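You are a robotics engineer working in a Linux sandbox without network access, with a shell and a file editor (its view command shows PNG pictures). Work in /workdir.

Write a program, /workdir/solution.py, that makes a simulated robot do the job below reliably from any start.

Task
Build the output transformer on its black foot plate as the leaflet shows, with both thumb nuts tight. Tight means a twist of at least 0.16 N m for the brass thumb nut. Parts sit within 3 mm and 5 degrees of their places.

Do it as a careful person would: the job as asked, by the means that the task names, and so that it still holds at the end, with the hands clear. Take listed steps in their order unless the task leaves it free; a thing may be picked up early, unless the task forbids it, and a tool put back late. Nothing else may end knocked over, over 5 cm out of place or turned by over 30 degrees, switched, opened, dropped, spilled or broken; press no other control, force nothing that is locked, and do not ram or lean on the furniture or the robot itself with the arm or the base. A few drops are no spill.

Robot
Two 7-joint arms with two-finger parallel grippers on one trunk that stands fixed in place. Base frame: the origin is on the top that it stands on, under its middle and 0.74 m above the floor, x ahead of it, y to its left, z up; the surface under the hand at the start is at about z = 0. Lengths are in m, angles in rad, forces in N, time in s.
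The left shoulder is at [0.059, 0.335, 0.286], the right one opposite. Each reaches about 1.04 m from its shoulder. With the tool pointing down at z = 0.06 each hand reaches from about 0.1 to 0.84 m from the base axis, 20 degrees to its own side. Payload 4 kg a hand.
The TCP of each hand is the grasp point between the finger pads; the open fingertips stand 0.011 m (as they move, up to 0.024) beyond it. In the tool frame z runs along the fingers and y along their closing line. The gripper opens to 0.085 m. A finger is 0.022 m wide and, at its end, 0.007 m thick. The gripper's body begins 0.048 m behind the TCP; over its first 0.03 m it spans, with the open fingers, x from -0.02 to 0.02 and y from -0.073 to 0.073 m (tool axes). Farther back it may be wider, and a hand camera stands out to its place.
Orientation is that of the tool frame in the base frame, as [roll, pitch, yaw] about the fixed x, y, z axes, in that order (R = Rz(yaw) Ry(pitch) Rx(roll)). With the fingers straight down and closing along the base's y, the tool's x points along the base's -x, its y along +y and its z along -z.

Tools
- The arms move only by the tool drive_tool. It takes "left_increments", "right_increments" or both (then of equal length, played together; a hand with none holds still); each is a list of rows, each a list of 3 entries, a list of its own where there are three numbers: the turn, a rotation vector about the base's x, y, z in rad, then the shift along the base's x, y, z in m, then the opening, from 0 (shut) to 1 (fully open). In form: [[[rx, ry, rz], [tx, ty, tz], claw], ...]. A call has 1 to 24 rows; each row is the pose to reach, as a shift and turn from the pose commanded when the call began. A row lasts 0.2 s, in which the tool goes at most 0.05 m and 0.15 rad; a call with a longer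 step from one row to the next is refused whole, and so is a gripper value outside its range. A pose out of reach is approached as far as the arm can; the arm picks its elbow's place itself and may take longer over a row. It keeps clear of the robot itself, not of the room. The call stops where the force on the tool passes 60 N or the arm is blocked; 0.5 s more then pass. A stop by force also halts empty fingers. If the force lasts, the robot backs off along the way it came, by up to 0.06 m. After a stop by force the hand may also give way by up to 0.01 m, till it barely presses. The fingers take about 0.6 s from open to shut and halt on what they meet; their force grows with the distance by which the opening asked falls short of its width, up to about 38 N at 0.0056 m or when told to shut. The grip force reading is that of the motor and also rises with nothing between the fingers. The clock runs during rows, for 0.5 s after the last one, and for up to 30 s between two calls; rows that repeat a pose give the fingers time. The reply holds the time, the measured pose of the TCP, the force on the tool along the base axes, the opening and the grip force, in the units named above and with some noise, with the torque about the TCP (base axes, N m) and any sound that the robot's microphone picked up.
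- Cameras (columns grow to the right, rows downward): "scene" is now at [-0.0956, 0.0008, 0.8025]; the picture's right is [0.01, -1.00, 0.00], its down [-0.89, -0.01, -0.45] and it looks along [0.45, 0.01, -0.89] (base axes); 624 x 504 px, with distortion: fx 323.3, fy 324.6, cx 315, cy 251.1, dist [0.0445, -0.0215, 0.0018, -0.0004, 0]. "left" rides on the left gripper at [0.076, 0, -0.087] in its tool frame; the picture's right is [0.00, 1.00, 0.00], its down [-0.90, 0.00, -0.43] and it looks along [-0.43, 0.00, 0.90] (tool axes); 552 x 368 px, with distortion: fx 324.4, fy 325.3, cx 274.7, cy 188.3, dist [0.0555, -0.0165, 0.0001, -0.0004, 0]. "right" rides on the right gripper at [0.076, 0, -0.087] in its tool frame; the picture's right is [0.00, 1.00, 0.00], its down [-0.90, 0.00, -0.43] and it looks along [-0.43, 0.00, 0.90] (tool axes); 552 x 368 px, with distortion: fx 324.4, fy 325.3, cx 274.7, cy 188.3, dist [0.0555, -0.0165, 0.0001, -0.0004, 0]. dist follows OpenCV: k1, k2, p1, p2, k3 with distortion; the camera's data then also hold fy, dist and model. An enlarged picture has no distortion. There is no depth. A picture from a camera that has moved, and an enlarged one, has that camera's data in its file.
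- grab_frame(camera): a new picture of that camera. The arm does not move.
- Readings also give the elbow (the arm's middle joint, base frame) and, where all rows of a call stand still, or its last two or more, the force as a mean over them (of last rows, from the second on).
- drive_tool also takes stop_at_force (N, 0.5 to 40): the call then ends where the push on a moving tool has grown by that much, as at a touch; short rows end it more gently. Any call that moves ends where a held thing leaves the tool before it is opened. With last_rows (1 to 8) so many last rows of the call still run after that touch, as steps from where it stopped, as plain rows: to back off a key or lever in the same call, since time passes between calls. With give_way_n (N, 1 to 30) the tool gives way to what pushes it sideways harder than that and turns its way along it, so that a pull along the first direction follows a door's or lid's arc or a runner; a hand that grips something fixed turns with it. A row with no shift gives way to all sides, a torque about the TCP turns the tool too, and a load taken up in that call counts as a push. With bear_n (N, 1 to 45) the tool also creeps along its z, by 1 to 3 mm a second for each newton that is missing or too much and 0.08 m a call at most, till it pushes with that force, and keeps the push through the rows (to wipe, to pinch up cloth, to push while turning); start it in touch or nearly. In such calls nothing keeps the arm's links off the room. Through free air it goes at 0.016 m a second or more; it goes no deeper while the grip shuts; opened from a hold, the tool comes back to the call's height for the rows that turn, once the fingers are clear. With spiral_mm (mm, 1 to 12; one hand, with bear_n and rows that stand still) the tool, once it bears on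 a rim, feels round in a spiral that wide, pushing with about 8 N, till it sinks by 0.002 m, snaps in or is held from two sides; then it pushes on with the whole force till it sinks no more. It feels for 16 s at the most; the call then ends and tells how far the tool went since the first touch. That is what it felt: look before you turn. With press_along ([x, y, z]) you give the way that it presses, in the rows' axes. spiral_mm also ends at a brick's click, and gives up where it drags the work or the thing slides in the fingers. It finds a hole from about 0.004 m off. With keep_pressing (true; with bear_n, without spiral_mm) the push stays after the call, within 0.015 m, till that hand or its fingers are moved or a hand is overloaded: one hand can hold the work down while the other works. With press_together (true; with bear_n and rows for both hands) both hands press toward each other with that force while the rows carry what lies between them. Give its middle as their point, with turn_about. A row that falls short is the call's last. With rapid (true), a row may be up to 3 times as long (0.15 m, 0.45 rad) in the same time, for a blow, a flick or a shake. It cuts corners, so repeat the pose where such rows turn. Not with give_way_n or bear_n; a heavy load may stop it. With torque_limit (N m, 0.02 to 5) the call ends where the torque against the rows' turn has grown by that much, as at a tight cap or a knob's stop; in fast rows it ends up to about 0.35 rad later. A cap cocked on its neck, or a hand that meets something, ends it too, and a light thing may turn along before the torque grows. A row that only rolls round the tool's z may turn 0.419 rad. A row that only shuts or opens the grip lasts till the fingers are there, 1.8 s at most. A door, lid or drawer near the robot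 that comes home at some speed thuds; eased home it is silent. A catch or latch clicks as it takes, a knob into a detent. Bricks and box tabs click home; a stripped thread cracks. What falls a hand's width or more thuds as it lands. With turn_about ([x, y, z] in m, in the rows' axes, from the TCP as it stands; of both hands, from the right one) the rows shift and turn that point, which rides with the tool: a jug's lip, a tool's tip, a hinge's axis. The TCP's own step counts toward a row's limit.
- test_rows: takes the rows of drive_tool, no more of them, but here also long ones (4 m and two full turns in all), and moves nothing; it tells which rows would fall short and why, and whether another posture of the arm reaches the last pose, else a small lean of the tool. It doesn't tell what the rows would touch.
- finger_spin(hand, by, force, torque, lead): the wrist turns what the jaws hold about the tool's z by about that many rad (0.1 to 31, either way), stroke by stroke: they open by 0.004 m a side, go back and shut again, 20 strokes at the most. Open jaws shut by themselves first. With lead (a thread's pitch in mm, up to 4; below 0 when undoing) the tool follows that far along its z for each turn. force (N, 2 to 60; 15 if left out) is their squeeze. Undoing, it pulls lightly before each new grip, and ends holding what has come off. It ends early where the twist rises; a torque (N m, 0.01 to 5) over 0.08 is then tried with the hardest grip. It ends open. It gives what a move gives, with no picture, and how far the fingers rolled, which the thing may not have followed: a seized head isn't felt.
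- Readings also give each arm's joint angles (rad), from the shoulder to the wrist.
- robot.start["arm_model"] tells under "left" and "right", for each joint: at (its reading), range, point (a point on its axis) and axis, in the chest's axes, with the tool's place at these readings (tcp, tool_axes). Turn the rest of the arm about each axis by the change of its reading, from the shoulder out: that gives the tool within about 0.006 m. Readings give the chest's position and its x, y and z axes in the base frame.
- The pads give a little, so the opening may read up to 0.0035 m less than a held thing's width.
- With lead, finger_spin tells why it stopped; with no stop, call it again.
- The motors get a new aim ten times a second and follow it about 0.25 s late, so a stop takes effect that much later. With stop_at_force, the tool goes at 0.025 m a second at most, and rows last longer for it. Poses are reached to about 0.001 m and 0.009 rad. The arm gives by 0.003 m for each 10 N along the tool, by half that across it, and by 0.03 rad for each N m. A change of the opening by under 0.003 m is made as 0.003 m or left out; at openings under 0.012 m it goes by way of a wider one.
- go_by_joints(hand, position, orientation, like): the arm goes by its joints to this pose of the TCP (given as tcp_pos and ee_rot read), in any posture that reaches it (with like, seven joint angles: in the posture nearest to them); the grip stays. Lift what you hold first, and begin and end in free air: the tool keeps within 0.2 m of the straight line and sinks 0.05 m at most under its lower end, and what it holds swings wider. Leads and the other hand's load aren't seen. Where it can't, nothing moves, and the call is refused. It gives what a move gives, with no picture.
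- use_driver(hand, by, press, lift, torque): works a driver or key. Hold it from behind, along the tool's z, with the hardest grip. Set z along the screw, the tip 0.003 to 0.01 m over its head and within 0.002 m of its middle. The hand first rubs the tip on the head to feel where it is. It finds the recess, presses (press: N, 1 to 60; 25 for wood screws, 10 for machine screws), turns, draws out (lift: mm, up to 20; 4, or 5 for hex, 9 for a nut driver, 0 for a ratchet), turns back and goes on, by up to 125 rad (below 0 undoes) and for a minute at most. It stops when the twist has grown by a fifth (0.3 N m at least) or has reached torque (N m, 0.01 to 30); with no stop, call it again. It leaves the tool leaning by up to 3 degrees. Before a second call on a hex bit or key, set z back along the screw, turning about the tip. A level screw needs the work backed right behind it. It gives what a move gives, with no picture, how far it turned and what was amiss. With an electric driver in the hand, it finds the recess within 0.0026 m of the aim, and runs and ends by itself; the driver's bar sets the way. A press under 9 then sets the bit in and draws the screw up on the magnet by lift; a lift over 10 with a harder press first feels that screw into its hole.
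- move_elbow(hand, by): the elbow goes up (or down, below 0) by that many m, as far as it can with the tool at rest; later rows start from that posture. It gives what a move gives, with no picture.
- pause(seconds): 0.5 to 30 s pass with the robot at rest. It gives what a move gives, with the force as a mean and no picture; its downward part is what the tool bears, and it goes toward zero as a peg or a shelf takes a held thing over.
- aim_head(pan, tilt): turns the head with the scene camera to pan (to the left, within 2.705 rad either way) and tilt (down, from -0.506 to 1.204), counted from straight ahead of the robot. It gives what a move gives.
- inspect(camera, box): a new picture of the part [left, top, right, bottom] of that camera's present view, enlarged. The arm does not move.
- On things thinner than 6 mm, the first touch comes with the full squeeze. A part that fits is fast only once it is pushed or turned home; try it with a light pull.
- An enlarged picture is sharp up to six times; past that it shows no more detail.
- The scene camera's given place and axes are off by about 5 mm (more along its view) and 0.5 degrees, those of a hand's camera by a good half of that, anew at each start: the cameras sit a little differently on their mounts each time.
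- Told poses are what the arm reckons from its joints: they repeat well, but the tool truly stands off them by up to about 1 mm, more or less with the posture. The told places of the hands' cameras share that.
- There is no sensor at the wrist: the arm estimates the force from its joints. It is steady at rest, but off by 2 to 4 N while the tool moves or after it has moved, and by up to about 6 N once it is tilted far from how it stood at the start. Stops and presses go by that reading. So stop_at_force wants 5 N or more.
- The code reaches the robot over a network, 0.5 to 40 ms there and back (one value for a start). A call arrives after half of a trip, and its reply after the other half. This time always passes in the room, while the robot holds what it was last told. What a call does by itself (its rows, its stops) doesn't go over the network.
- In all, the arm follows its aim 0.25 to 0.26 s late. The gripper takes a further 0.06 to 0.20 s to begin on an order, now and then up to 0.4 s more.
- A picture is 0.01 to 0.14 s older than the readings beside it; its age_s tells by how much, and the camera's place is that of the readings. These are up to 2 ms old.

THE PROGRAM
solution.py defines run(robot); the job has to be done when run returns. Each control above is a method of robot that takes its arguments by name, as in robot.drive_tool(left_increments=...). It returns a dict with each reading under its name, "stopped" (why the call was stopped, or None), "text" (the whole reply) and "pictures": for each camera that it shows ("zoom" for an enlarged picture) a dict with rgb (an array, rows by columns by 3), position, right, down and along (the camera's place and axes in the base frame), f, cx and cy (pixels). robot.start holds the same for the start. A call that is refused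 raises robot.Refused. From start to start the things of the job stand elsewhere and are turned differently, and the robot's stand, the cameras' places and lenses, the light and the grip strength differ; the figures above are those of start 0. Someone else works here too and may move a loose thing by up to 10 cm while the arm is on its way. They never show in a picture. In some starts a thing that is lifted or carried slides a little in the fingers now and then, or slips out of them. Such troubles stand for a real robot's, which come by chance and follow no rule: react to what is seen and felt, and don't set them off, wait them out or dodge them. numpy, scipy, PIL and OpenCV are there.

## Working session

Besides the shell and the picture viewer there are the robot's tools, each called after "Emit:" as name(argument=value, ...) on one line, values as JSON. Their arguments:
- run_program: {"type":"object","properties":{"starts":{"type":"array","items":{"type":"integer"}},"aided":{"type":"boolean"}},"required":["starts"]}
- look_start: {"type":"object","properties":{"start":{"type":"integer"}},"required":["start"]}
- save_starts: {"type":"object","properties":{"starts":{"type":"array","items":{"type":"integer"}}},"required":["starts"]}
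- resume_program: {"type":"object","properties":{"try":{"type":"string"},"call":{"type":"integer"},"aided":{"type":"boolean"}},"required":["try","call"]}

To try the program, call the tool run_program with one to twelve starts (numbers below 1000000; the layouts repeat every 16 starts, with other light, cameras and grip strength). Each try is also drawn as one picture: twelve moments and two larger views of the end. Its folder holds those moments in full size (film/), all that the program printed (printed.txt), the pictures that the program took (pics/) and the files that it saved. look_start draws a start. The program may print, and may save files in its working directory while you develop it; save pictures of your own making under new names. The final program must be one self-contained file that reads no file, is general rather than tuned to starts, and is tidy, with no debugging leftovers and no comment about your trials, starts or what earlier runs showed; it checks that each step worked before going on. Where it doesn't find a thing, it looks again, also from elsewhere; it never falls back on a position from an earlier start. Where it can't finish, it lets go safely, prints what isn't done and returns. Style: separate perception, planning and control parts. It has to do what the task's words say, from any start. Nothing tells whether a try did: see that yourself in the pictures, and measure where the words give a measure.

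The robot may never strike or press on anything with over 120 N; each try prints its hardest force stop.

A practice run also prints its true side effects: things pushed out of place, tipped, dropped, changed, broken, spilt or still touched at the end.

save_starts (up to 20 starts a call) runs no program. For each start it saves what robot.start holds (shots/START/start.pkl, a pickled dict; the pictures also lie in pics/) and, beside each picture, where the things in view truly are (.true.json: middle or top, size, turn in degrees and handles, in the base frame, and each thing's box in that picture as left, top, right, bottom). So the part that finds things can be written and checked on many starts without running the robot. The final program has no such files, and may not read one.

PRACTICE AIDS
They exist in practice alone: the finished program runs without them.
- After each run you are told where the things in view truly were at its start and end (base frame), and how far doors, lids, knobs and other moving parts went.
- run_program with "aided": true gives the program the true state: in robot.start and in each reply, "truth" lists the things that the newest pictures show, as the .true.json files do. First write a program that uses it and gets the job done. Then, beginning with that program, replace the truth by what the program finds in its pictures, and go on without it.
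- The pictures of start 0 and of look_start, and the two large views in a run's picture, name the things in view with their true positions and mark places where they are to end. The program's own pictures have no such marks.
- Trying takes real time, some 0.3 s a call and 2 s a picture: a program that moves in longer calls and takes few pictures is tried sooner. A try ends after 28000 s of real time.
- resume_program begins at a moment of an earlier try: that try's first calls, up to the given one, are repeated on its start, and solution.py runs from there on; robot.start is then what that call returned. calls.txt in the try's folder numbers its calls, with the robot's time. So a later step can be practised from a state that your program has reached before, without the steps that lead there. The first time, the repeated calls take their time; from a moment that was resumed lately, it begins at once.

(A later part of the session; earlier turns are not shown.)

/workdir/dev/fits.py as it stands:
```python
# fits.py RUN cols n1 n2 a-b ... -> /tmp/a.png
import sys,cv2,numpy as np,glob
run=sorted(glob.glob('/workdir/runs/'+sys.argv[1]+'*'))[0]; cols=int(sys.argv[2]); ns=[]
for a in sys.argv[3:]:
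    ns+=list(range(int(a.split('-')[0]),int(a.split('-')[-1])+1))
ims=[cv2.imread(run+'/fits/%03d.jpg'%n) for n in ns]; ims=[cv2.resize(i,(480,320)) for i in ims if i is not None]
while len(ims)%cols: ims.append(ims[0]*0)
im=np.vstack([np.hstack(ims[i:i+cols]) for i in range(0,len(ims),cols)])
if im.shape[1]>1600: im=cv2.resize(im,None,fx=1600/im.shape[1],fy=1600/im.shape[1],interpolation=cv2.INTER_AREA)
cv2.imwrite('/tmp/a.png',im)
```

Emit:
run_program(starts=[58,59,60,61,62,63,64,65])

```text
start 58: the program ran to its end; ended at 1900 s after 975 calls; force stops 0; side effects: none; picture: runs/046_start58/film.png
truly, at the start (base frame, m): three-legged core middle [0.253, 0.334, 0.037], turned -36.0 degrees; insulating washer middle [0.225, -0.067, 0.024], turned -90.0 degrees; red coil middle [-0.005, 0.42, 0.006], turned 19.0 degrees; insulating washer middle [0.31, -0.067, 0.024], turned -90.0 degrees; yellow coil middle [0.16, 0.29, 0.013], turned -32.0 degrees; insulating washer middle [0.395, -0.067, 0.024], turned -90.0 degrees; red coil middle [0.395, 0.461, 0.015], turned -90.0 degrees; core bar middle [0.367, 0.554, 0.007], turned -151.0 degrees; steel clamp middle [0.385, 0.285, 0.022], turned -90.0 degrees; ceramic spacer middle [0.445, -0.058, 0.017], turned 0.0 degrees; brown terminal board middle [0.385, 0.105, 0.028], turned -90.0 degrees; brass thumb nut middle [0.32, 0.042, 0.016], turned -70.0 degrees; brass thumb nut middle [0.1, -0.032, 0.007], turned 122.0 degrees; transformer leaflet middle [0.583, 0.171, 0.133], turned -94.0 degrees; transformer kit board middle [0.31, 0.195, 0.012], turned -90.0 degrees; black foot plate middle [0.25, 0.195, 0.063], turned -90.0 degrees
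truly, at the end (base frame, m): three-legged core middle [0.25, 0.195, 0.043], turned -91.0 degrees; red coil middle [0.251, 0.194, 0.064], turned -91.0 degrees; yellow coil middle [0.25, 0.195, 0.05], turned 89.0 degrees; red coil middle [0.251, 0.194, 0.037], turned -91.0 degrees; core bar middle [0.25, 0.194, 0.078], turned 89.0 degrees; steel clamp middle [0.25, 0.196, 0.084], turned -91.0 degrees; ceramic spacer middle [0.25, 0.137, 0.097], turned -2.0 degrees; brown terminal board middle [0.25, 0.196, 0.109], turned -90.0 degrees; brass thumb nut middle [0.251, 0.253, 0.115], turned -36.0 degrees; brass thumb nut middle [0.249, 0.137, 0.116], turned -169.0 degrees
DROP washer 0.1
DROP washer 0.0
DROP core bar 0.0
DROP thumb nut 0.0
The transformer is built and both thumb nuts are tight.
real 1555 s, 292 MB

start 59: the program ran to its end; ended at 1705 s after 932 calls; force stops 0; side effects: none; picture: runs/046_start59/film.png
truly, at the start (base frame, m): three-legged core middle [0.561, 0.3, 0.028], turned -111.0 degrees; insulating washer middle [0.275, -0.267, 0.024], turned -90.0 degrees; red coil middle [0.14, 0.07, 0.006], turned 115.0 degrees; insulating washer middle [0.36, -0.267, 0.024], turned -90.0 degrees; yellow coil middle [0.245, 0.155, 0.015], turned -6.0 degrees; insulating washer middle [0.445, -0.267, 0.024], turned -90.0 degrees; red coil middle [0.468, 0.239, 0.015], turned -95.0 degrees; core bar middle [0.425, 0.324, 0.007], turned 1.0 degrees; steel clamp middle [0.435, 0.085, 0.022], turned -90.0 degrees; ceramic spacer middle [0.326, -0.189, 0.017], turned 117.0 degrees; ceramic spacer middle [0.23, -0.014, 0.017], turned -81.0 degrees; brown terminal board middle [0.435, -0.095, 0.028], turned -90.0 degrees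; brass thumb nut middle [0.354, -0.113, 0.016], turned 146.0 degrees; brass thumb nut middle [0.509, -0.218, 0.009], turned 70.0 degrees; transformer leaflet middle [0.635, -0.005, 0.133], turned -90.0 degrees; transformer kit board middle [0.36, -0.005, 0.012], turned -90.0 degrees
truly, at the end (base frame, m): three-legged core middle [0.3, -0.004, 0.043], turned -90.0 degrees; red coil middle [0.301, -0.004, 0.037], turned 90.0 degrees; yellow coil middle [0.301, -0.004, 0.05], turned -90.0 degrees; red coil middle [0.3, -0.004, 0.064], turned -91.0 degrees; core bar middle [0.3, -0.005, 0.078], turned -91.0 degrees; steel clamp middle [0.3, -0.004, 0.084], turned -91.0 degrees; brown terminal board middle [0.3, -0.005, 0.109], turned -90.0 degrees; brass thumb nut middle [0.301, 0.054, 0.115], turned -77.0 degrees; brass thumb nut middle [0.299, -0.062, 0.116], turned 125.0 degrees
DROP core bar 0.0
DROP clamp 0.1
DROP spacer 0.1
Setback: the jaws didn't close on the spacer
Setback: the spacer isn't where it was seen
DROP terminal board 0.0
The transformer is built and both thumb nuts are tight.
real 1349 s, 279 MB

start 60: the program ran to its end; ended at 1744 s after 925 calls; force stops 0; side effects: none; picture: runs/046_start60/film.png
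truly, at the start (base frame, m): three-legged core middle [0.208, 0.37, 0.037], turned 89.0 degrees; insulating washer middle [0.225, -0.067, 0.024], turned -90.0 degrees; red coil middle [0.467, 0.505, 0.011], turned -20.0 degrees; insulating washer middle [0.31, -0.067, 0.024], turned -90.0 degrees; yellow coil middle [0.348, 0.527, 0.011], turned 34.0 degrees; insulating washer middle [0.395, -0.067, 0.024], turned -90.0 degrees; red coil middle [0.421, 0.403, 0.015], turned -96.0 degrees; core bar middle [0.3, 0.355, 0.016], turned -90.0 degrees; steel clamp middle [0.385, 0.285, 0.022], turned -90.0 degrees; ceramic spacer middle [0.337, 0.006, 0.017], turned 162.0 degrees; ceramic spacer middle [0.392, -0.007, 0.017], turned -155.0 degrees; brown terminal board middle [0.385, 0.105, 0.028], turned -90.0 degrees; brass thumb nut middle [0.465, 0.074, 0.007], turned -5.0 degrees; brass thumb nut middle [0.179, 0.294, 0.016], turned -9.0 degrees; power supply leaflet middle [0.529, 0.795, 0.133], turned -90.0 degrees; transformer kit board middle [0.31, 0.195, 0.012], turned -90.0 degrees
truly, at the end (base frame, m): three-legged core middle [0.25, 0.194, 0.043], turned -90.0 degrees; red coil middle [0.25, 0.194, 0.064], turned -90.0 degrees; yellow coil middle [0.25, 0.194, 0.05], turned 90.0 degrees; red coil middle [0.25, 0.194, 0.037], turned -90.0 degrees; steel clamp middle [0.25, 0.194, 0.084], turned -90.0 degrees; ceramic spacer middle [0.249, 0.136, 0.097], turned -155.0 degrees; brown terminal board middle [0.25, 0.194, 0.109], turned -90.0 degrees; brass thumb nut middle [0.25, 0.136, 0.116], turned 14.0 degrees; brass thumb nut middle [0.251, 0.252, 0.115], turned -92.0 degrees
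DROP core 0.6
DROP washer 0.0
DROP washer 0.0
DROP washer 0.0
Setback: the spacer doesn't go home
The transformer is built and both thumb nuts are tight.
real 1381 s, 291 MB

start 61: the program ran to its end; ended at 1854 s after 1038 calls; force stops 0; side effects: none; picture: runs/046_start61/film.png
truly, at the start (base frame, m): three-legged core middle [0.324, 0.177, 0.037], turned 100.0 degrees; insulating washer middle [0.275, -0.267, 0.024], turned -90.0 degrees; red coil middle [0.355, 0.318, 0.012], turned -165.0 degrees; insulating washer middle [0.36, -0.267, 0.024], turned -90.0 degrees; yellow coil middle [0.155, 0.241, 0.006], turned 124.0 degrees; insulating washer middle [0.445, -0.267, 0.024], turned -90.0 degrees; red coil middle [0.527, 0.318, 0.006], turned 12.0 degrees; core bar middle [0.208, -0.061, 0.013], turned 118.0 degrees; steel clamp middle [0.435, 0.085, 0.022], turned -90.0 degrees; ceramic spacer middle [0.331, -0.355, 0.008], turned -91.0 degrees; ceramic spacer middle [0.176, 0.122, 0.008], turned -14.0 degrees; brown terminal board middle [0.435, -0.095, 0.028], turned -90.0 degrees; brass thumb nut middle [0.18, -0.225, 0.007], turned 84.0 degrees; brass thumb nut middle [0.23, -0.178, 0.016], turned -156.0 degrees; transformer leaflet middle [0.621, 0.042, 0.133], turned -89.0 degrees; transformer kit board middle [0.36, -0.005, 0.012], turned -90.0 degrees
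truly, at the end (base frame, m): three-legged core middle [0.3, -0.006, 0.043], turned 89.0 degrees; red coil middle [0.3, -0.005, 0.037], turned 89.0 degrees; insulating washer middle [0.3, -0.006, 0.043], turned -90.0 degrees; yellow coil middle [0.301, -0.006, 0.05], turned -91.0 degrees; insulating washer middle [0.3, -0.006, 0.057], turned -91.0 degrees; red coil middle [0.3, -0.005, 0.064], turned 90.0 degrees; steel clamp middle [0.3, -0.005, 0.084], turned -91.0 degrees; brown terminal board middle [0.3, -0.006, 0.109], turned -91.0 degrees; brass thumb nut middle [0.299, -0.064, 0.116], turned 69.0 degrees; brass thumb nut middle [0.301, 0.052, 0.116], turned 100.0 degrees
DROP yellow coil 0.0
DROP spacer 0.2
Setback: the jaws didn't close on the spacer
Setback: the spacer isn't where it was seen
DROP spacer 0.0
DROP terminal board 0.0
The transformer is built and both thumb nuts are tight.
real 1435 s, 321 MB

start 62: the program ran to its end; ended at 1973 s after 980 calls; force stops 0; side effects: none; picture: runs/046_start62/film.png
truly, at the start (base frame, m): three-legged core middle [0.577, 0.284, 0.028], turned -86.0 degrees; insulating washer middle [0.275, -0.267, 0.024], turned -90.0 degrees; red coil middle [0.412, 0.351, 0.006], turned -22.0 degrees; insulating washer middle [0.36, -0.267, 0.024], turned -90.0 degrees; yellow coil middle [0.082, 0.177, 0.006], turned 138.0 degrees; insulating washer middle [0.445, -0.267, 0.024], turned -90.0 degrees; red coil middle [0.42, 0.235, 0.015], turned -22.0 degrees; core bar middle [0.195, 0.112, 0.012], turned -54.0 degrees; steel clamp middle [0.435, 0.085, 0.022], turned -90.0 degrees; ceramic spacer middle [0.223, -0.142, 0.017], turned 144.0 degrees; ceramic spacer middle [0.512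, -0.144, 0.008], turned -101.0 degrees; brown terminal board middle [0.435, -0.095, 0.028], turned -90.0 degrees; brass thumb nut middle [0.232, -0.051, 0.016], turned 103.0 degrees; brass thumb nut middle [0.508, -0.199, 0.011], turned -19.0 degrees; transformer leaflet middle [0.635, -0.005, 0.133], turned -90.0 degrees; transformer kit board middle [0.36, -0.005, 0.012], turned -90.0 degrees
truly, at the end (base frame, m): three-legged core middle [0.3, -0.004, 0.043], turned -91.0 degrees; red coil middle [0.3, -0.005, 0.064], turned -91.0 degrees; red coil middle [0.3, -0.004, 0.037], turned -91.0 degrees; steel clamp middle [0.3, -0.005, 0.084], turned -91.0 degrees; ceramic spacer middle [0.299, -0.062, 0.097], turned -106.0 degrees; brown terminal board middle [0.3, -0.005, 0.109], turned -90.0 degrees; brass thumb nut middle [0.301, 0.054, 0.115], turned -106.0 degrees; brass thumb nut middle [0.299, -0.062, 0.116], turned 138.0 degrees
DROP yellow coil 0.9
DROP core bar 0.2
DROP spacer 0.0
DROP thumb nut 0.0
The transformer is built and both thumb nuts are tight.
real 1585 s, 274 MB

start 63: the program ran to its end; ended at 1869 s after 974 calls; force stops 1, the hardest at 60 N; side effects: none; picture: runs/046_start63/film.png
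truly, at the start (base frame, m): three-legged core middle [0.247, 0.311, 0.037], turned 58.0 degrees; insulating washer middle [0.275, -0.117, 0.024], turned -90.0 degrees; red coil middle [0.547, 0.481, 0.006], turned 146.0 degrees; insulating washer middle [0.36, -0.117, 0.024], turned -90.0 degrees; yellow coil middle [0.268, 0.423, 0.015], turned 165.0 degrees; insulating washer middle [0.445, -0.117, 0.024], turned -90.0 degrees; red coil middle [0.328, 0.333, 0.015], turned -174.0 degrees; core bar middle [0.372, 0.5, 0.007], turned -56.0 degrees; steel clamp middle [0.435, 0.235, 0.022], turned -90.0 degrees; ceramic spacer middle [0.34, -0.061, 0.017], turned 124.0 degrees; ceramic spacer middle [0.252, 0.248, 0.017], turned 71.0 degrees; brown terminal board middle [0.435, 0.055, 0.028], turned -90.0 degrees; brass thumb nut middle [0.323, -0.202, 0.007], turned -9.0 degrees; brass thumb nut middle [0.361, 0.218, 0.016], turned 96.0 degrees; transformer leaflet middle [0.626, 0.162, 0.133], turned -91.0 degrees; transformer kit board middle [0.36, 0.145, 0.012], turned -90.0 degrees
truly, at the end (base frame, m): three-legged core middle [0.3, 0.145, 0.043], turned 89.0 degrees; red coil middle [0.3, 0.144, 0.064], turned 89.0 degrees; yellow coil middle [0.3, 0.144, 0.05], turned 89.0 degrees; red coil middle [0.301, 0.144, 0.037], turned 89.0 degrees; core bar middle [0.3, 0.145, 0.078], turned -91.0 degrees; steel clamp middle [0.3, 0.145, 0.084], turned -91.0 degrees; brown terminal board middle [0.3, 0.145, 0.109], turned -90.0 degrees; brass thumb nut middle [0.299, 0.087, 0.116], turned 87.0 degrees; brass thumb nut middle [0.301, 0.203, 0.115], turned 31.0 degrees
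Setback: the jaws didn't close on the yellow coil
Setback: the yellow coil isn't where it was seen
DROP washer 0.0
DROP red coil 0.0
DROP terminal board 0.0
DROP thumb nut 0.0
Setback: the left  in row 1 (left hand): the held thing left the tool;
The transformer is built and both thumb nuts are tight.
real 1501 s, 267 MB

start 64: the program ran to its end; ended at 1790 s after 962 calls; force stops 0; side effects: none; picture: runs/046_start64/film.png
truly, at the start (base frame, m): three-legged core middle [0.301, 0.184, 0.037], turned 155.0 degrees; insulating washer middle [0.225, -0.317, 0.024], turned -90.0 degrees; red coil middle [0.531, 0.235, 0.006], turned -120.0 degrees; insulating washer middle [0.31, -0.317, 0.024], turned -90.0 degrees; yellow coil middle [0.054, 0.202, 0.006], turned 60.0 degrees; insulating washer middle [0.395, -0.317, 0.024], turned -90.0 degrees; red coil middle [0.317, 0.263, 0.013], turned 103.0 degrees; core bar middle [0.162, -0.055, 0.014], turned 52.0 degrees; steel clamp middle [0.385, 0.035, 0.022], turned -90.0 degrees; ceramic spacer middle [0.336, 0.036, 0.017], turned -176.0 degrees; ceramic spacer middle [0.263, 0.045, 0.017], turned 64.0 degrees; brown terminal board middle [0.385, -0.145, 0.028], turned -90.0 degrees; brass thumb nut middle [0.154, -0.154, 0.007], turned 141.0 degrees; brass thumb nut middle [0.337, -0.173, 0.016], turned -123.0 degrees; transformer leaflet middle [0.581, -0.075, 0.133], turned -92.0 degrees; bulged capacitor middle [0.2, 0.36, 0.035], turned -90.0 degrees
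truly, at the end (base frame, m): three-legged core middle [0.25, -0.056, 0.043], turned 90.0 degrees; red coil middle [0.25, -0.056, 0.064], turned -90.0 degrees; yellow coil middle [0.25, -0.056, 0.05], turned 90.0 degrees; red coil middle [0.251, -0.056, 0.037], turned 90.0 degrees; steel clamp middle [0.25, -0.056, 0.084], turned -91.0 degrees; ceramic spacer middle [0.25, -0.113, 0.097], turned 161.0 degrees; brown terminal board middle [0.25, -0.056, 0.109], turned -90.0 degrees; brass thumb nut middle [0.251, 0.003, 0.115], turned -97.0 degrees; brass thumb nut middle [0.249, -0.113, 0.116], turned -98.0 degrees
Setback: the red coil isn't where it was seen
DROP washer 0.1
DROP core bar 0.0
DROP terminal board 0.0
DROP thumb nut 0.6
The transformer is built and both thumb nuts are tight.
real 1458 s, 274 MB

start 65: the program ran to its end; ended at 1254 s after 839 calls; force stops 0; side effects: none; picture: runs/046_start65/film.png
truly, at the start (base frame, m): three-legged core middle [0.249, 0.181, 0.037], turned 142.0 degrees; insulating washer middle [0.275, -0.267, 0.024], turned -90.0 degrees; red coil middle [0.344, 0.349, 0.006], turned -16.0 degrees; insulating washer middle [0.36, -0.267, 0.024], turned -90.0 degrees; yellow coil middle [0.352, 0.151, 0.015], turned 9.0 degrees; insulating washer middle [0.445, -0.267, 0.024], turned -90.0 degrees; red coil middle [0.472, 0.212, 0.015], turned -168.0 degrees; core bar middle [0.105, 0.197, 0.007], turned 49.0 degrees; steel clamp middle [0.435, 0.085, 0.022], turned -90.0 degrees; ceramic spacer middle [0.312, -0.36, 0.008], turned -15.0 degrees; ceramic spacer middle [0.245, -0.16, 0.017], turned 47.0 degrees; brown terminal board middle [0.435, -0.095, 0.028], turned -90.0 degrees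; brass thumb nut middle [0.291, -0.126, 0.016], turned 12.0 degrees; brass thumb nut middle [0.212, 0.069, 0.011], turned -160.0 degrees; transformer leaflet middle [0.624, 0.03, 0.133], turned -90.0 degrees; transformer kit board middle [0.36, -0.005, 0.012], turned -90.0 degrees
truly, at the end (base frame, m): three-legged core middle [0.301, -0.004, 0.043], turned 90.0 degrees; red coil middle [0.301, -0.004, 0.064], turned -90.0 degrees; yellow coil middle [0.301, -0.004, 0.05], turned 90.0 degrees; red coil middle [0.3, -0.005, 0.037], turned -90.0 degrees; core bar middle [0.177, 0.026, 0.007], turned 70.0 degrees; steel clamp middle [0.435, 0.085, 0.022], turned -90.0 degrees; ceramic spacer middle [0.312, -0.36, 0.008], turned -15.0 degrees; ceramic spacer middle [0.245, -0.16, 0.017], turned 47.0 degrees; brown terminal board middle [0.435, -0.095, 0.028], turned -90.0 degrees; brass thumb nut middle [0.291, -0.126, 0.016], turned 12.0 degrees; brass thumb nut middle [0.207, 0.029, 0.012], turned -64.0 degrees
DROP core 0.6
DROP washer 0.0
Setback: the fingers met something over the core bar
Setback: the fingers met something over the core bar
Setback: the fingers met something over the core bar
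DROP core bar 0.0
Setback: the fingers met something over the core bar
Setback: the fingers met something over the core bar
Setback: the fingers met something over the core bar
Setback: the fingers met something over the core bar
Setback: the fingers met something over the core bar
Setback: the fingers met something over the core bar
Setback: the fingers met something over the core bar
Setback: the fingers met something over the core bar
Setback: the fingers met something over the core bar
Setback: the fingers met something over the core bar
Setback: the fingers met something over the core bar
Setback: the fingers met something over the core bar
Setback: the fingers met something over the core bar
Setback: the fingers met something over the core bar
Setback: the fingers met something over the core bar
Setback: the fingers met something over the core bar
Setback: the fingers met something over the core bar
Setback: the fingers met something over the core bar
Setback: the fingers met something over the core bar
Setback: the fingers met something over the core bar
Not finished (too many attempts have failed): not built in: core bar, 
real 1014 s, 288 MB
```

```bash
cd /workdir && awk '/STEP 7 /{f=1} f' runs/046_start65/log.txt | cut -c1-230 | head -90; echo ......; grep -n -B14 -A8 "passed\|over 60\|force limit\|60 N" runs/046_start63/log.txt | cut -c1-260 | head -80
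```

```text
 575.9 STEP 7 core bar 408
 575.9    plan core bar 1 None 0.1s
 575.9    plan core bar 40 None 0.2s
 575.9    plan core bar 40 None 0.3s
 582.3    follow #166 q0.90 m1.00 at [104.68 197.95   7.  ] moved [  2.44   8.95  -2.3   -6.41  52.99 -15.03] 0.3s
 583.2    follow #167 q0.94 m1.04 at [104.71 198.24   7.  ] moved [ 0.04  0.29 -0.    1.48 -1.17 -0.4 ] 0.5s
 583.2    follow #168 q0.92 m1.03 at [104.66 198.18   7.  ] moved [-0.05 -0.06 -0.    0.37  0.51 -0.27] 0.7s
 583.2    plan core bar 1 None 0.1s
 583.2    plan core bar 40 None 0.3s
 583.2    plan core bar 40 None 0.3s
 583.2    plan core bar 1 None 0.1s
 583.2    plan core bar 40 None 0.2s
 583.2    plan core bar 40 None 0.4s
 583.2    plan core bar 1 ('left', 'cost 0.11', 'tilt 0', 'yaw -131', 'open 36', array([-0.  , -0.  , 19.12])) 0.8s
 602.5      [421] drive_tool r {'stop_at_force': 7} [111.6 198.7  39.6] F [-2.3, 0.5, 1.3] w 0.0 q3 -0.02 stopped in row 10 (right hand): the force on the tool changed by as much as was asked; the commanded pose now lies on the ro
 607.8      [422] drive_tool r {'bear_n': 10} [187.9  15.8  39. ] F [-3.0, 2.3, 6.5] w 0.0 q3 -0.07 
 619.8    follow #169 q0.82 m0.91 at [178.17  17.66   7.  ] moved [ -2.99   4.27   0.     0.28   0.42 105.92] 0.6s
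 621.5    follow #170 q0.86 m0.96 at [177.68  17.91   7.  ] moved [-0.5   0.26  0.   -1.33 -2.47  0.98] 0.7s
 621.5    follow #171 q0.84 m0.93 at [177.94  17.78   7.  ] moved [ 0.26 -0.13  0.    0.91  0.4  -0.39] 0.7s
 621.5    plan core bar 1 ('left', 'cost 0.06', 'tilt 0', 'yaw -125', 'open 36', array([ 0.  ,  0.  , 19.12])) 0.6s
 625.4    follow #172 q0.90 m1.00 at [178.04  17.56   7.  ] moved [ 0.1  -0.22  0.   -0.39 -0.01  0.65] 0.8s
 625.4    plan core bar 1 ('left', 'cost 0.04', 'tilt 0', 'yaw -125', 'open 36', array([ 0.  ,  0.  , 19.12])) 0.5s
 627.1    follow #173 q0.89 m0.99 at [177.84  17.15   7.  ] moved [-0.21 -0.4   0.    0.07  1.67  1.52] 0.5s
 627.1    follow #174 q0.89 m0.98 at [177.94  17.37   7.  ] moved [ 0.11  0.22 -0.    0.13 -1.93 -1.08] 0.6s
 630.9      [438] drive_tool l {'stop_at_force': 9} [177.9  15.6  36.8] F [-2.1, 0.2, 2.4] w 0.036 q3 -0.01 stopped in row 6 (left hand): the force on the tool changed by as much as was asked; the commanded pose now lies on the ro
 632.0 !! SETBACK the fingers met something over the core bar
 632.0 Setback: the fingers met something over the core bar
 634.3 STEP 7 core bar 440
 638.8    follow #175 q0.82 m0.91 at [177.95  17.55   7.  ] moved [ 0.01  0.18 -0.    0.4   1.95  2.24] 1.5s
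 641.7    follow #176 q0.84 m0.93 at [177.51  18.11   7.  ] moved [-0.44  0.56 -0.   -2.19 -1.8   1.64] 0.2s
 641.7    follow #177 q0.81 m0.90 at [177.76  17.83   7.  ] moved [ 0.24 -0.29  0.    1.08  0.07 -1.  ] 0.3s
 641.7    plan core bar 1 ('right', 'cost 0.18', 'tilt 0', 'yaw 56', 'open 36', array([ 0.  ,  0.  , 19.12])) 0.3s
 652.2    follow #178 q0.81 m0.90 at [177.39  17.19   7.  ] moved [-0.37 -0.64 -0.    0.85 -0.83 -0.65] 3.4s
 652.2    plan core bar 1 ('right', 'cost 0.08', 'tilt 0', 'yaw 56', 'open 36', array([ 0.  ,  0.  , 19.12])) 0.3s
 655.2    follow #179 q0.97 m1.08 at [177.72  17.03   7.  ] moved [ 0.33 -0.15  0.    0.31  3.07 -2.73] 0.2s
 655.2    follow #180 q0.86 m0.95 at [177.6   17.09   7.  ] moved [-0.12  0.06  0.   -0.47 -1.4   1.08] 0.4s
 659.0      [454] drive_tool r {'stop_at_force': 9} [177.2  17.   36.9] F [-3.1, -3.0, 1.3] w 0.0364 q3 -0.03 stopped in row 7 (right hand): the force on the tool changed by as much as was asked; the commanded pose now lies on the
 660.0 !! SETBACK the fingers met something over the core bar
 660.0 Setback: the fingers met something over the core bar
 662.3 STEP 7 core bar 456
 670.9    follow #181 q0.81 m0.91 at [177.9   17.36   7.  ] moved [0.3  0.27 0.   1.07 1.28 3.03] 3.8s
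 673.8    follow #182 q0.98 m1.05 at [178.17  18.53   2.74] moved [  0.27   1.17  -4.26  40.67 -26.91  -1.75] 0.9s
 673.8    follow #183 q0.81 m0.90 at [177.87  17.68   7.  ] moved [ -0.3   -0.85   4.26 -40.36  30.18   1.16] 1.2s
 675.7    follow #184 q0.98 m1.09 at [177.33  17.89   7.  ] moved [ -0.83  -0.64   4.26 -41.67  26.77   2.91] 0.4s
 675.7    follow #185 q0.92 m1.02 at [177.58  17.95   7.  ] moved [ 0.25  0.06 -0.    0.93  3.22 -1.12] 0.4s
 675.7    plan core bar 1 ('left', 'cost 0.37', 'tilt 0', 'yaw 56', 'open 36', array([ 0.  ,  0.  , 19.12])) 0.1s
 690.7    follow #186 q0.89 m0.98 at [177.24  17.4    7.  ] moved [-0.34 -0.55 -0.   -1.11 -5.48  1.74] 0.2s
 690.7    plan core bar 1 ('left', 'cost 0.04', 'tilt 0', 'yaw 56', 'open 36', array([ 0.  , -0.  , 19.12])) 0.1s
 692.3    follow #187 q0.93 m1.03 at [177.77  17.2    7.  ] moved [ 0.53 -0.2   0.    0.33  1.84  0.33] 0.5s
 692.3    follow #188 q0.90 m1.00 at [177.52  17.28   7.  ] moved [-0.25  0.08 -0.   -1.22 -0.82 -0.23] 0.5s
 695.6      [473] drive_tool l {'stop_at_force': 9} [178.7  16.   36.5] F [-0.9, 1.4, -0.4] w 0.0364 q3 0.02 stopped in row 6 (left hand): the force on the tool changed by as much as was asked; the commanded pose now lies on the r
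 696.5 !! SETBACK the fingers met something over the core bar
 696.5 Setback: the fingers met something over the core bar
 698.8 STEP 7 core bar 475
 703.7    follow #189 q0.96 m1.06 at [177.1   17.92   7.  ] moved [-0.42  0.64 -0.    0.81 -0.33  0.29] 0.5s
 705.4    follow #190 q0.92 m1.02 at [177.58  17.34   7.  ] moved [ 0.48 -0.58  0.    1.46  1.72  0.87] 0.4s
 705.4    follow #191 q0.94 m1.04 at [177.33  17.62   7.  ] moved [-0.25  0.28 -0.   -1.17 -0.85 -0.46] 0.6s
 705.4    plan core bar 1 ('right', 'cost 0.77', 'tilt 0', 'yaw -124', 'open 36', array([ 0.  ,  0.  , 19.12])) 0.4s
 723.6    follow #192 q0.95 m1.05 at [177.94  17.95   7.  ] moved [ 0.61  0.33  0.    0.4  -0.45 -1.04] 0.5s
 723.6    plan core bar 1 ('right', 'cost 0.53', 'tilt 0', 'yaw -124', 'open 36', array([ 0.  ,  0.  , 19.12])) 0.5s
 725.4    follow #193 q0.98 m1.09 at [177.77  17.62   7.  ] moved [-0.17 -0.33  0.    0.42  0.74  1.36] 0.5s
 725.4    follow #194 q0.97 m1.07 at [177.87  17.8    7.  ] moved [ 0.1   0.18  0.    0.68 -1.33 -0.63] 0.9s
 729.1      [491] drive_tool r {'stop_at_force': 9} [177.2  18.5  26.9] F [-1.8, 0.6, 1.3] w 0.036 q3 -0.13 
 732.7    find_in_hand #195 q0.96 at [ 0.4   0.48 20.63] moved [ 0.34  0.48  0.89 -1.57 -3.78  3.12] 0.6s
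 738.3 DROP core bar 0.0
 739.0 !! SETBACK 
 739.8 STEP 7 core bar 501
 744.8    refine #196 q0.97 at [360.47  -4.59  -0.23] moved [ 0.04  0.03 -0.    0.08 -0.13  0.1 ] 0.3s
 744.8    forgot []
 744.8    pick_out (0, 0.88) 9 1.9s [('core bar', [178.0, 25.0, 7.0], 0)] missing []
 744.8    pick_out (1, 0.82) 9 0.1s [] missing []
 744.8    plan core bar 1 ('left', 'cost 0.13', 'tilt 0', 'yaw 69', 'open 36', array([ 0.  ,  0.  , 19.12])) 0.2s
 755.2    follow #200 q0.84 m0.93 at [178.09  25.23   7.  ] moved [-0.19 -0.2  -0.    0.58 -1.84  2.24] 4.5s
 755.2    plan core bar 1 ('left', 'cost 0.03', 'tilt 0', 'yaw 69', 'open 36', array([ 0.  , -0.  , 19.12])) 0.1s
 758.4    follow #201 q0.84 m0.94 at [178.48  25.15   7.  ] moved [ 0.39 -0.08 -0.   -1.11  2.91  0.45] 0.3s
 758.4    follow #202 q0.84 m0.94 at [178.29  25.15   7.  ] moved [-0.2   0.    0.   -1.15 -1.72 -0.32] 0.6s
 761.8      [521] drive_tool l {'stop_at_force': 9} [179.2  24.3  45.8] F [1.0, 1.1, 0.4] w 0.0364 q3 0.01 stopped in row 5 (left hand): the force on the tool changed by as much as was asked; the commanded pose now lies on the row
 762.9 !! SETBACK the fingers met something over the core bar
 762.9 Setback: the fingers met something over the core bar
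 765.3 STEP 7 core bar 523
 770.0    follow #203 q0.99 m1.10 at [178.25  25.54   7.  ] moved [-0.04  0.39  0.    1.93 -0.26 -0.8 ] 0.3s
 771.6    follow #204 q0.73 m0.82 at [178.45  25.09   7.  ] moved [ 0.2  -0.44  0.    1.87  3.51 -0.05] 2.9s
 771.6    follow #205 q0.87 m0.96 at [178.34  25.3    7.  ] moved [-0.11  0.21  0.   -1.04 -1.65 -0.05] 1.3s
 771.6    plan core bar 1 ('right', 'cost 0.28', 'tilt 0', 'yaw 69', 'open 36', array([ 0.  ,  0.  , 19.12])) 0.4s
 790.1    follow #206 q0.90 m1.00 at [178.31  25.06   7.  ] moved [-0.03 -0.24  0.   -0.06 -1.61 -1.6 ] 2.1s
 790.1    plan core bar 1 ('right', 'cost 0.07', 'tilt 0', 'yaw 69', 'open 36', array([ 0.  ,  0.  , 19.12])) 0.2s
 793.0    follow #207 q0.90 m1.00 at [178.82  24.71   7.  ] moved [ 0.51 -0.35  0.   -1.13  2.28 -1.03] 0.4s
 793.0    follow #208 q0.91 m1.01 at [178.58  24.88   7.  ] moved [-0.24  0.17 -0.   -0.28 -0.83  0.32] 0.6s
 796.7      [539] drive_tool r {'stop_at_force': 9} [177.3  26.5  42.8] F [-1.8, -0.8, 0.6] w 0.036 q3 -0.01 stopped in row 6 (right hand): the force on the tool changed by as much as was asked; the commanded pose now lies on the 
 797.6 !! SETBACK the fingers met something over the core bar
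......
109- 243.6    find_in_hand #90 q0.82 at [-0.2   0.4  15.08] moved [-0.3   0.06  0.5  -4.42 -0.62 -1.54] 0.6s
110- 244.6    find_in_hand #91 q0.82 at [-0.19  0.21 14.81] moved [ 0.01 -0.19 -0.27  1.55 -1.24  2.59] 0.7s
111- 245.6    find_in_hand #92 q0.81 at [-0.04  0.26 15.  ] moved [ 0.15 -0.05  0.05 -0.32  0.49 -0.31] 0.9s
112- 246.7    aim [-0.08  0.11  0.3  -5.52 -3.15 -4.23]
113- 248.4      [181] drive_tool r {'stop_at_force': 7} [300.3 145.2  81.2] F [-0.6, 0.1, 1.4] w 0.0481 q3 -0.04 
114- 249.7      [182] drive_tool r {'stop_at_force': 7} [299.6 144.8  66.3] F [1.3, -0.4, 2.7] w 0.0481 q3 -0.04 
115- 256.9    find_known #93 q0.85 at [299.48 143.83  44.32] moved [-0.37 -0.44  0.54  1.04 -2.66 -1.44] 0.6s
116- 256.9 STEP 4 yellow coil 190
117- 256.9    plan yellow coil 1 ('left', 'cost 1.18', 'tilt 7', 'yaw -16', 'open 60', array([ 4. ,  0. , 20.3])) 1.1s
118- 265.0    follow #95 q0.73 m0.97 at [267.54 422.39  14.5 ] moved [-1.51 -2.59  2.42  0.94  9.14  5.08] 0.6s
119- 265.0    plan yellow coil 1 ('left', 'cost 0.72', 'tilt 7', 'yaw -15', 'open 60', array([ 0. ,  0. , 18.8])) 0.6s
120- 266.8    follow #96 q0.87 m1.16 at [267.69 422.7   14.5 ] moved [ 0.15  0.31 -0.   -0.15 -0.63 -1.27] 0.8s
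121- 266.8    follow #97 q0.80 m1.06 at [267.63 422.53  14.5 ] moved [-0.06 -0.17  0.   -0.59  0.17  0.42] 0.6s
122- 270.1      [198] drive_tool l {'stop_at_force': 9} [269.2 421.3  32.3] F [2.9, 1.2, 0.8] w 0.0599 q3 0.09 
123: 271.3      [199] drive_tool l  [269.7 421.2  34.6] F [0.1, 1.7, 2.2] w 0.0 q3 0.09 stopped in row 1 (left hand): the force on the tool passed its limit at 60 N (the readings are from after the stop); the commanded pose is now the measured one
124- 273.4 !! SETBACK the jaws didn't close on the yellow coil
125- 273.4 Setback: the jaws didn't close on the yellow coil
126- 275.5 STEP 4 yellow coil 202
127- 283.9    follow #98 None
128- 286.7    follow #99 None
129- 289.5    follow #100 None
130- 292.4    follow #101 None
131- 295.1    follow #102 None
```

```bash
cd /workdir && awk '/STEP 7 /{f=1} f' runs/046_start65/log.txt | grep "drive_tool\|plan core" | grep -v None | cut -c1-150 | awk 'NR>12' | head -70; grep "pick_out" runs/046_start65/log.txt | head -3 | cut -c1-900; python dev/fits.py 046_start65 3 169 173 179 200 201 207
```

```text
 705.4    plan core bar 1 ('right', 'cost 0.77', 'tilt 0', 'yaw -124', 'open 36', array([ 0.  ,  0.  , 19.12])) 0.4s
 723.6    plan core bar 1 ('right', 'cost 0.53', 'tilt 0', 'yaw -124', 'open 36', array([ 0.  ,  0.  , 19.12])) 0.5s
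 729.1      [491] drive_tool r {'stop_at_force': 9} [177.2  18.5  26.9] F [-1.8, 0.6, 1.3] w 0.036 q3 -0.13 
 744.8    plan core bar 1 ('left', 'cost 0.13', 'tilt 0', 'yaw 69', 'open 36', array([ 0.  ,  0.  , 19.12])) 0.2s
 755.2    plan core bar 1 ('left', 'cost 0.03', 'tilt 0', 'yaw 69', 'open 36', array([ 0.  , -0.  , 19.12])) 0.1s
 761.8      [521] drive_tool l {'stop_at_force': 9} [179.2  24.3  45.8] F [1.0, 1.1, 0.4] w 0.0364 q3 0.01 stopped in row 5 (left hand): the force on 
 771.6    plan core bar 1 ('right', 'cost 0.28', 'tilt 0', 'yaw 69', 'open 36', array([ 0.  ,  0.  , 19.12])) 0.4s
 790.1    plan core bar 1 ('right', 'cost 0.07', 'tilt 0', 'yaw 69', 'open 36', array([ 0.  ,  0.  , 19.12])) 0.2s
 796.7      [539] drive_tool r {'stop_at_force': 9} [177.3  26.5  42.8] F [-1.8, -0.8, 0.6] w 0.036 q3 -0.01 stopped in row 6 (right hand): the force 
 813.7    plan core bar 1 ('left', 'cost 0.29', 'tilt 0', 'yaw -111', 'open 36', array([ 0.  ,  0.  , 19.12])) 0.2s
 825.8    plan core bar 1 ('left', 'cost 0.03', 'tilt 0', 'yaw -111', 'open 36', array([-0.  ,  0.  , 19.12])) 0.1s
 831.0      [558] drive_tool l {'stop_at_force': 9} [179.3  24.4  45.4] F [-1.0, 0.2, 0.2] w 0.036 q3 -0.01 stopped in row 5 (left hand): the force on
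 840.7    plan core bar 1 ('right', 'cost 1.47', 'tilt 15', 'yaw 69', 'open 36', array([ 8.  , -0.  , 19.12])) 0.9s
 852.2    plan core bar 1 ('right', 'cost 2.02', 'tilt 17', 'yaw 69', 'open 36', array([ 8.  ,  0.  , 23.62])) 0.1s
 853.9    plan core bar 1 ('right', 'cost 1.39', 'tilt 15', 'yaw 68', 'open 36', array([ 8.  ,  0.  , 19.12])) 0.4s
 859.0      [577] drive_tool r {'stop_at_force': 9} [178.1  27.9  45.7] F [-2.2, -0.5, 0.1] w 0.0364 q3 -0.03 stopped in row 5 (right hand): the force
 874.4    plan core bar 1 ('left', 'cost 1.87', 'tilt 15', 'yaw -111', 'open 34', array([ 8.  ,  0.  , 19.12])) 1.1s
 880.6    plan core bar 1 ('left', 'cost 1.77', 'tilt 15', 'yaw -111', 'open 34', array([ 8.  ,  0.  , 19.12])) 0.5s
 886.0      [594] drive_tool l {'stop_at_force': 9} [178.3  23.5  43.9] F [-1.4, -1.3, 0.7] w 0.0335 q3 -0.02 stopped in row 5 (left hand): the force 
 895.6    plan core bar 1 ('right', 'cost 1.96', 'tilt 15', 'yaw 69', 'open 34', array([-8.  , -0.  , 19.12])) 0.8s
 908.2    plan core bar 1 ('right', 'cost 1.89', 'tilt 15', 'yaw 69', 'open 34', array([-0.  ,  0.  , 22.12])) 0.2s
 913.3      [611] drive_tool r {'stop_at_force': 9} [174.8  18.3  37.6] F [-1.9, 1.1, 0.5] w 0.0335 q3 0.04 stopped in row 7 (right hand): the force o
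 931.5    plan core bar 1 ('left', 'cost 2.12', 'tilt 15', 'yaw 69', 'open 34', array([-8.  ,  0.  , 19.12])) 0.2s
 947.2    plan core bar 1 ('left', 'cost 1.77', 'tilt 15', 'yaw 69', 'open 34', array([-8.  ,  0.  , 19.12])) 0.3s
 952.5      [629] drive_tool l {'stop_at_force': 9} [178.7  24.3  44.8] F [-0.7, -0.1, 1.8] w 0.0341 q3 0.03 stopped in row 5 (left hand): the force o
 961.8    plan core bar 40 ('right', 'cost 3.22', 'tilt 30', 'yaw 69', 'open 36', array([ 8.  ,  0.  , 19.12])) 0.9s
 974.5    plan core bar 40 ('right', 'cost 3.14', 'tilt 30', 'yaw 69', 'open 36', array([ 8.  , -0.  , 19.12])) 0.6s
 979.8      [646] drive_tool r {'stop_at_force': 9} [182.8  37.5  47.4] F [-3.1, -0.4, 0.5] w 0.036 q3 -0.02 stopped in row 4 (right hand): the force 
 997.3    plan core bar 40 ('right', 'cost 6.66', 'tilt 45', 'yaw 69', 'open 36', array([ 8.  ,  0.  , 22.12])) 0.7s
1009.0    plan core bar 40 ('right', 'cost 6.56', 'tilt 45', 'yaw 69', 'open 36', array([ 8.  ,  0.  , 22.12])) 0.5s
1014.5      [666] drive_tool r {'stop_at_force': 9} [186.3  47.2  43.7] F [-3.0, -1.7, -3.0] w 0.0364 q3 -0.03 stopped in row 5 (right hand): the forc
1031.7    plan core bar 1 ('left', 'cost 0.04', 'tilt 0', 'yaw 69', 'open 36', array([-0.  ,  0.  , 19.12])) 0.3s
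1035.0    plan core bar 1 ('left', 'cost 0.03', 'tilt 0', 'yaw 69', 'open 36', array([ 0.  ,  0.  , 19.12])) 0.1s
1041.8      [684] drive_tool l {'stop_at_force': 9} [179.2  24.4  46.3] F [0.0, -0.2, 1.5] w 0.0364 q3 0.02 stopped in row 5 (left hand): the force on
1050.3    plan core bar 1 ('left', 'cost 0.04', 'tilt 0', 'yaw 69', 'open 36', array([ 0.  ,  0.  , 19.12])) 0.3s
1055.1    plan core bar 1 ('left', 'cost 0.03', 'tilt 0', 'yaw 69', 'open 36', array([-0.  ,  0.  , 19.12])) 0.4s
1060.5      [699] drive_tool l {'stop_at_force': 9} [179.6  24.8  46.1] F [-0.2, 0.1, 1.8] w 0.0364 q3 0.02 stopped in row 4 (left hand): the force on
1069.2    plan core bar 1 ('left', 'cost 0.04', 'tilt 0', 'yaw 69', 'open 36', array([ 0.  , -0.  , 19.12])) 0.4s
1074.1    plan core bar 1 ('left', 'cost 0.03', 'tilt 0', 'yaw 69', 'open 36', array([ 0.  ,  0.  , 19.12])) 0.4s
1082.8      [714] drive_tool l {'stop_at_force': 9} [179.6  24.7  46.2] F [0.0, 0.7, 1.3] w 0.0356 q3 0.02 stopped in row 4 (left hand): the force on 
1091.5    plan core bar 1 ('left', 'cost 0.04', 'tilt 0', 'yaw 69', 'open 36', array([ 0.  ,  0.  , 19.12])) 0.2s
1094.7    plan core bar 1 ('left', 'cost 0.03', 'tilt 0', 'yaw 69', 'open 36', array([ 0.  ,  0.  , 19.12])) 0.4s
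1101.7      [729] drive_tool l {'stop_at_force': 9} [179.4  23.7  46.3] F [-0.9, 0.4, 1.5] w 0.036 q3 0.03 stopped in row 5 (left hand): the force on 
1112.2    plan core bar 1 ('left', 'cost 0.04', 'tilt 0', 'yaw 69', 'open 36', array([ 0.  ,  0.  , 19.12])) 0.3s
1117.1    plan core bar 1 ('left', 'cost 0.03', 'tilt 0', 'yaw 69', 'open 36', array([ 0.  ,  0.  , 19.12])) 0.4s
1122.5      [744] drive_tool l {'stop_at_force': 9} [179.7  24.   46.7] F [-0.8, 0.6, -1.3] w 0.036 q3 0.02 stopped in row 4 (left hand): the force on
1131.5    plan core bar 1 ('left', 'cost 0.04', 'tilt 0', 'yaw 69', 'open 36', array([ 0.  ,  0.  , 19.12])) 0.1s
1136.0    plan core bar 1 ('left', 'cost 0.03', 'tilt 0', 'yaw 69', 'open 36', array([ 0.  ,  0.  , 19.12])) 0.1s
1141.5      [759] drive_tool l {'stop_at_force': 9} [178.9  23.6  46.3] F [-1.3, 0.9, 0.8] w 0.0356 q3 0.02 stopped in row 5 (left hand): the force on
1151.2    plan core bar 1 ('left', 'cost 0.04', 'tilt 0', 'yaw 69', 'open 36', array([-0.  ,  0.  , 19.12])) 0.1s
1156.5    plan core bar 1 ('left', 'cost 0.03', 'tilt 0', 'yaw 69', 'open 36', array([ 0.  ,  0.  , 19.12])) 0.1s
1164.6      [774] drive_tool l {'stop_at_force': 9} [179.5  24.1  45.9] F [0.5, 0.0, 2.9] w 0.0364 q3 0.03 stopped in row 4 (left hand): the force on 
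1173.2    plan core bar 1 ('left', 'cost 0.04', 'tilt 0', 'yaw 69', 'open 36', array([ 0.  ,  0.  , 19.12])) 0.2s
1177.7    plan core bar 1 ('left', 'cost 0.03', 'tilt 0', 'yaw 69', 'open 36', array([ 0.  ,  0.  , 19.12])) 0.1s
1184.4      [789] drive_tool l {'stop_at_force': 9} [178.2  24.5  46.1] F [-0.7, 0.3, 0.7] w 0.0356 q3 0.02 stopped in row 5 (left hand): the force on
1193.3    plan core bar 1 ('left', 'cost 0.04', 'tilt 0', 'yaw 69', 'open 36', array([-0.  ,  0.  , 19.12])) 0.4s
1197.8    plan core bar 1 ('left', 'cost 0.03', 'tilt 0', 'yaw 69', 'open 36', array([-0.  ,  0.  , 19.12])) 0.3s
1204.8      [804] drive_tool l {'stop_at_force': 9} [178.5  24.3  46.2] F [0.0, 0.7, 2.4] w 0.0364 q3 0.02 stopped in row 5 (left hand): the force on 
1213.3    plan core bar 1 ('left', 'cost 0.04', 'tilt 0', 'yaw 69', 'open 36', array([-0.  ,  0.  , 19.12])) 0.1s
1217.8    plan core bar 1 ('left', 'cost 0.03', 'tilt 0', 'yaw 69', 'open 36', array([-0.  , -0.  , 19.12])) 0.2s
1224.7      [819] drive_tool l {'stop_at_force': 9} [177.7  24.5  46.2] F [-1.1, 0.5, 2.7] w 0.036 q3 0.03 stopped in row 4 (left hand): the force on 
1233.5    plan core bar 1 ('left', 'cost 0.04', 'tilt 0', 'yaw 70', 'open 36', array([ 0.  ,  0.  , 19.12])) 0.1s
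1238.0    plan core bar 1 ('left', 'cost 0.03', 'tilt 0', 'yaw 70', 'open 36', array([ 0.  ,  0.  , 19.12])) 0.2s
1244.9      [834] drive_tool l {'stop_at_force': 9} [178.2  24.9  46. ] F [-1.2, 1.8, 2.6] w 0.0364 q3 0.03 stopped in row 5 (left hand): the force on
  67.5    pick_out (0, 0.88) 9 106.6s [('red coil', [348.0, 352.0, 8.0], 5), ('red coil', [473.0, 212.0, 27.0], 3), ('yellow coil', [354.0, 149.0, 17.0], 5), ('terminal board', [438.0, -97.0, 29.0], 3), ('thumb nut', [292.0, -130.0, 16.0], 0), ('thumb nut', [212.0, 63.0, 11.0], 50), ('core', [248.0, 176.0, 39.0], 3), ('washer', [371.0, -273.0, 12.0], 2), ('washer', [459.0, -273.0, 12.0], 4), ('core bar', [102.0, 189.0, 9.0], 3), ('clamp', [435.0, 83.0, 34.0], 4), ('spacer', [313.0, -360.0, 8.0], 0), ('spacer', [245.0, -164.0, 17.0], 0)] missing ['washer']
 104.0    pick_out (1, 0.82) 9 16.1s [('washer', [279.0, -271.0, 19.0], 0)] missing []
 142.0    pick_out (0, 0.88) 9 24.7s [] missing ['core', 'thumb nut']
```

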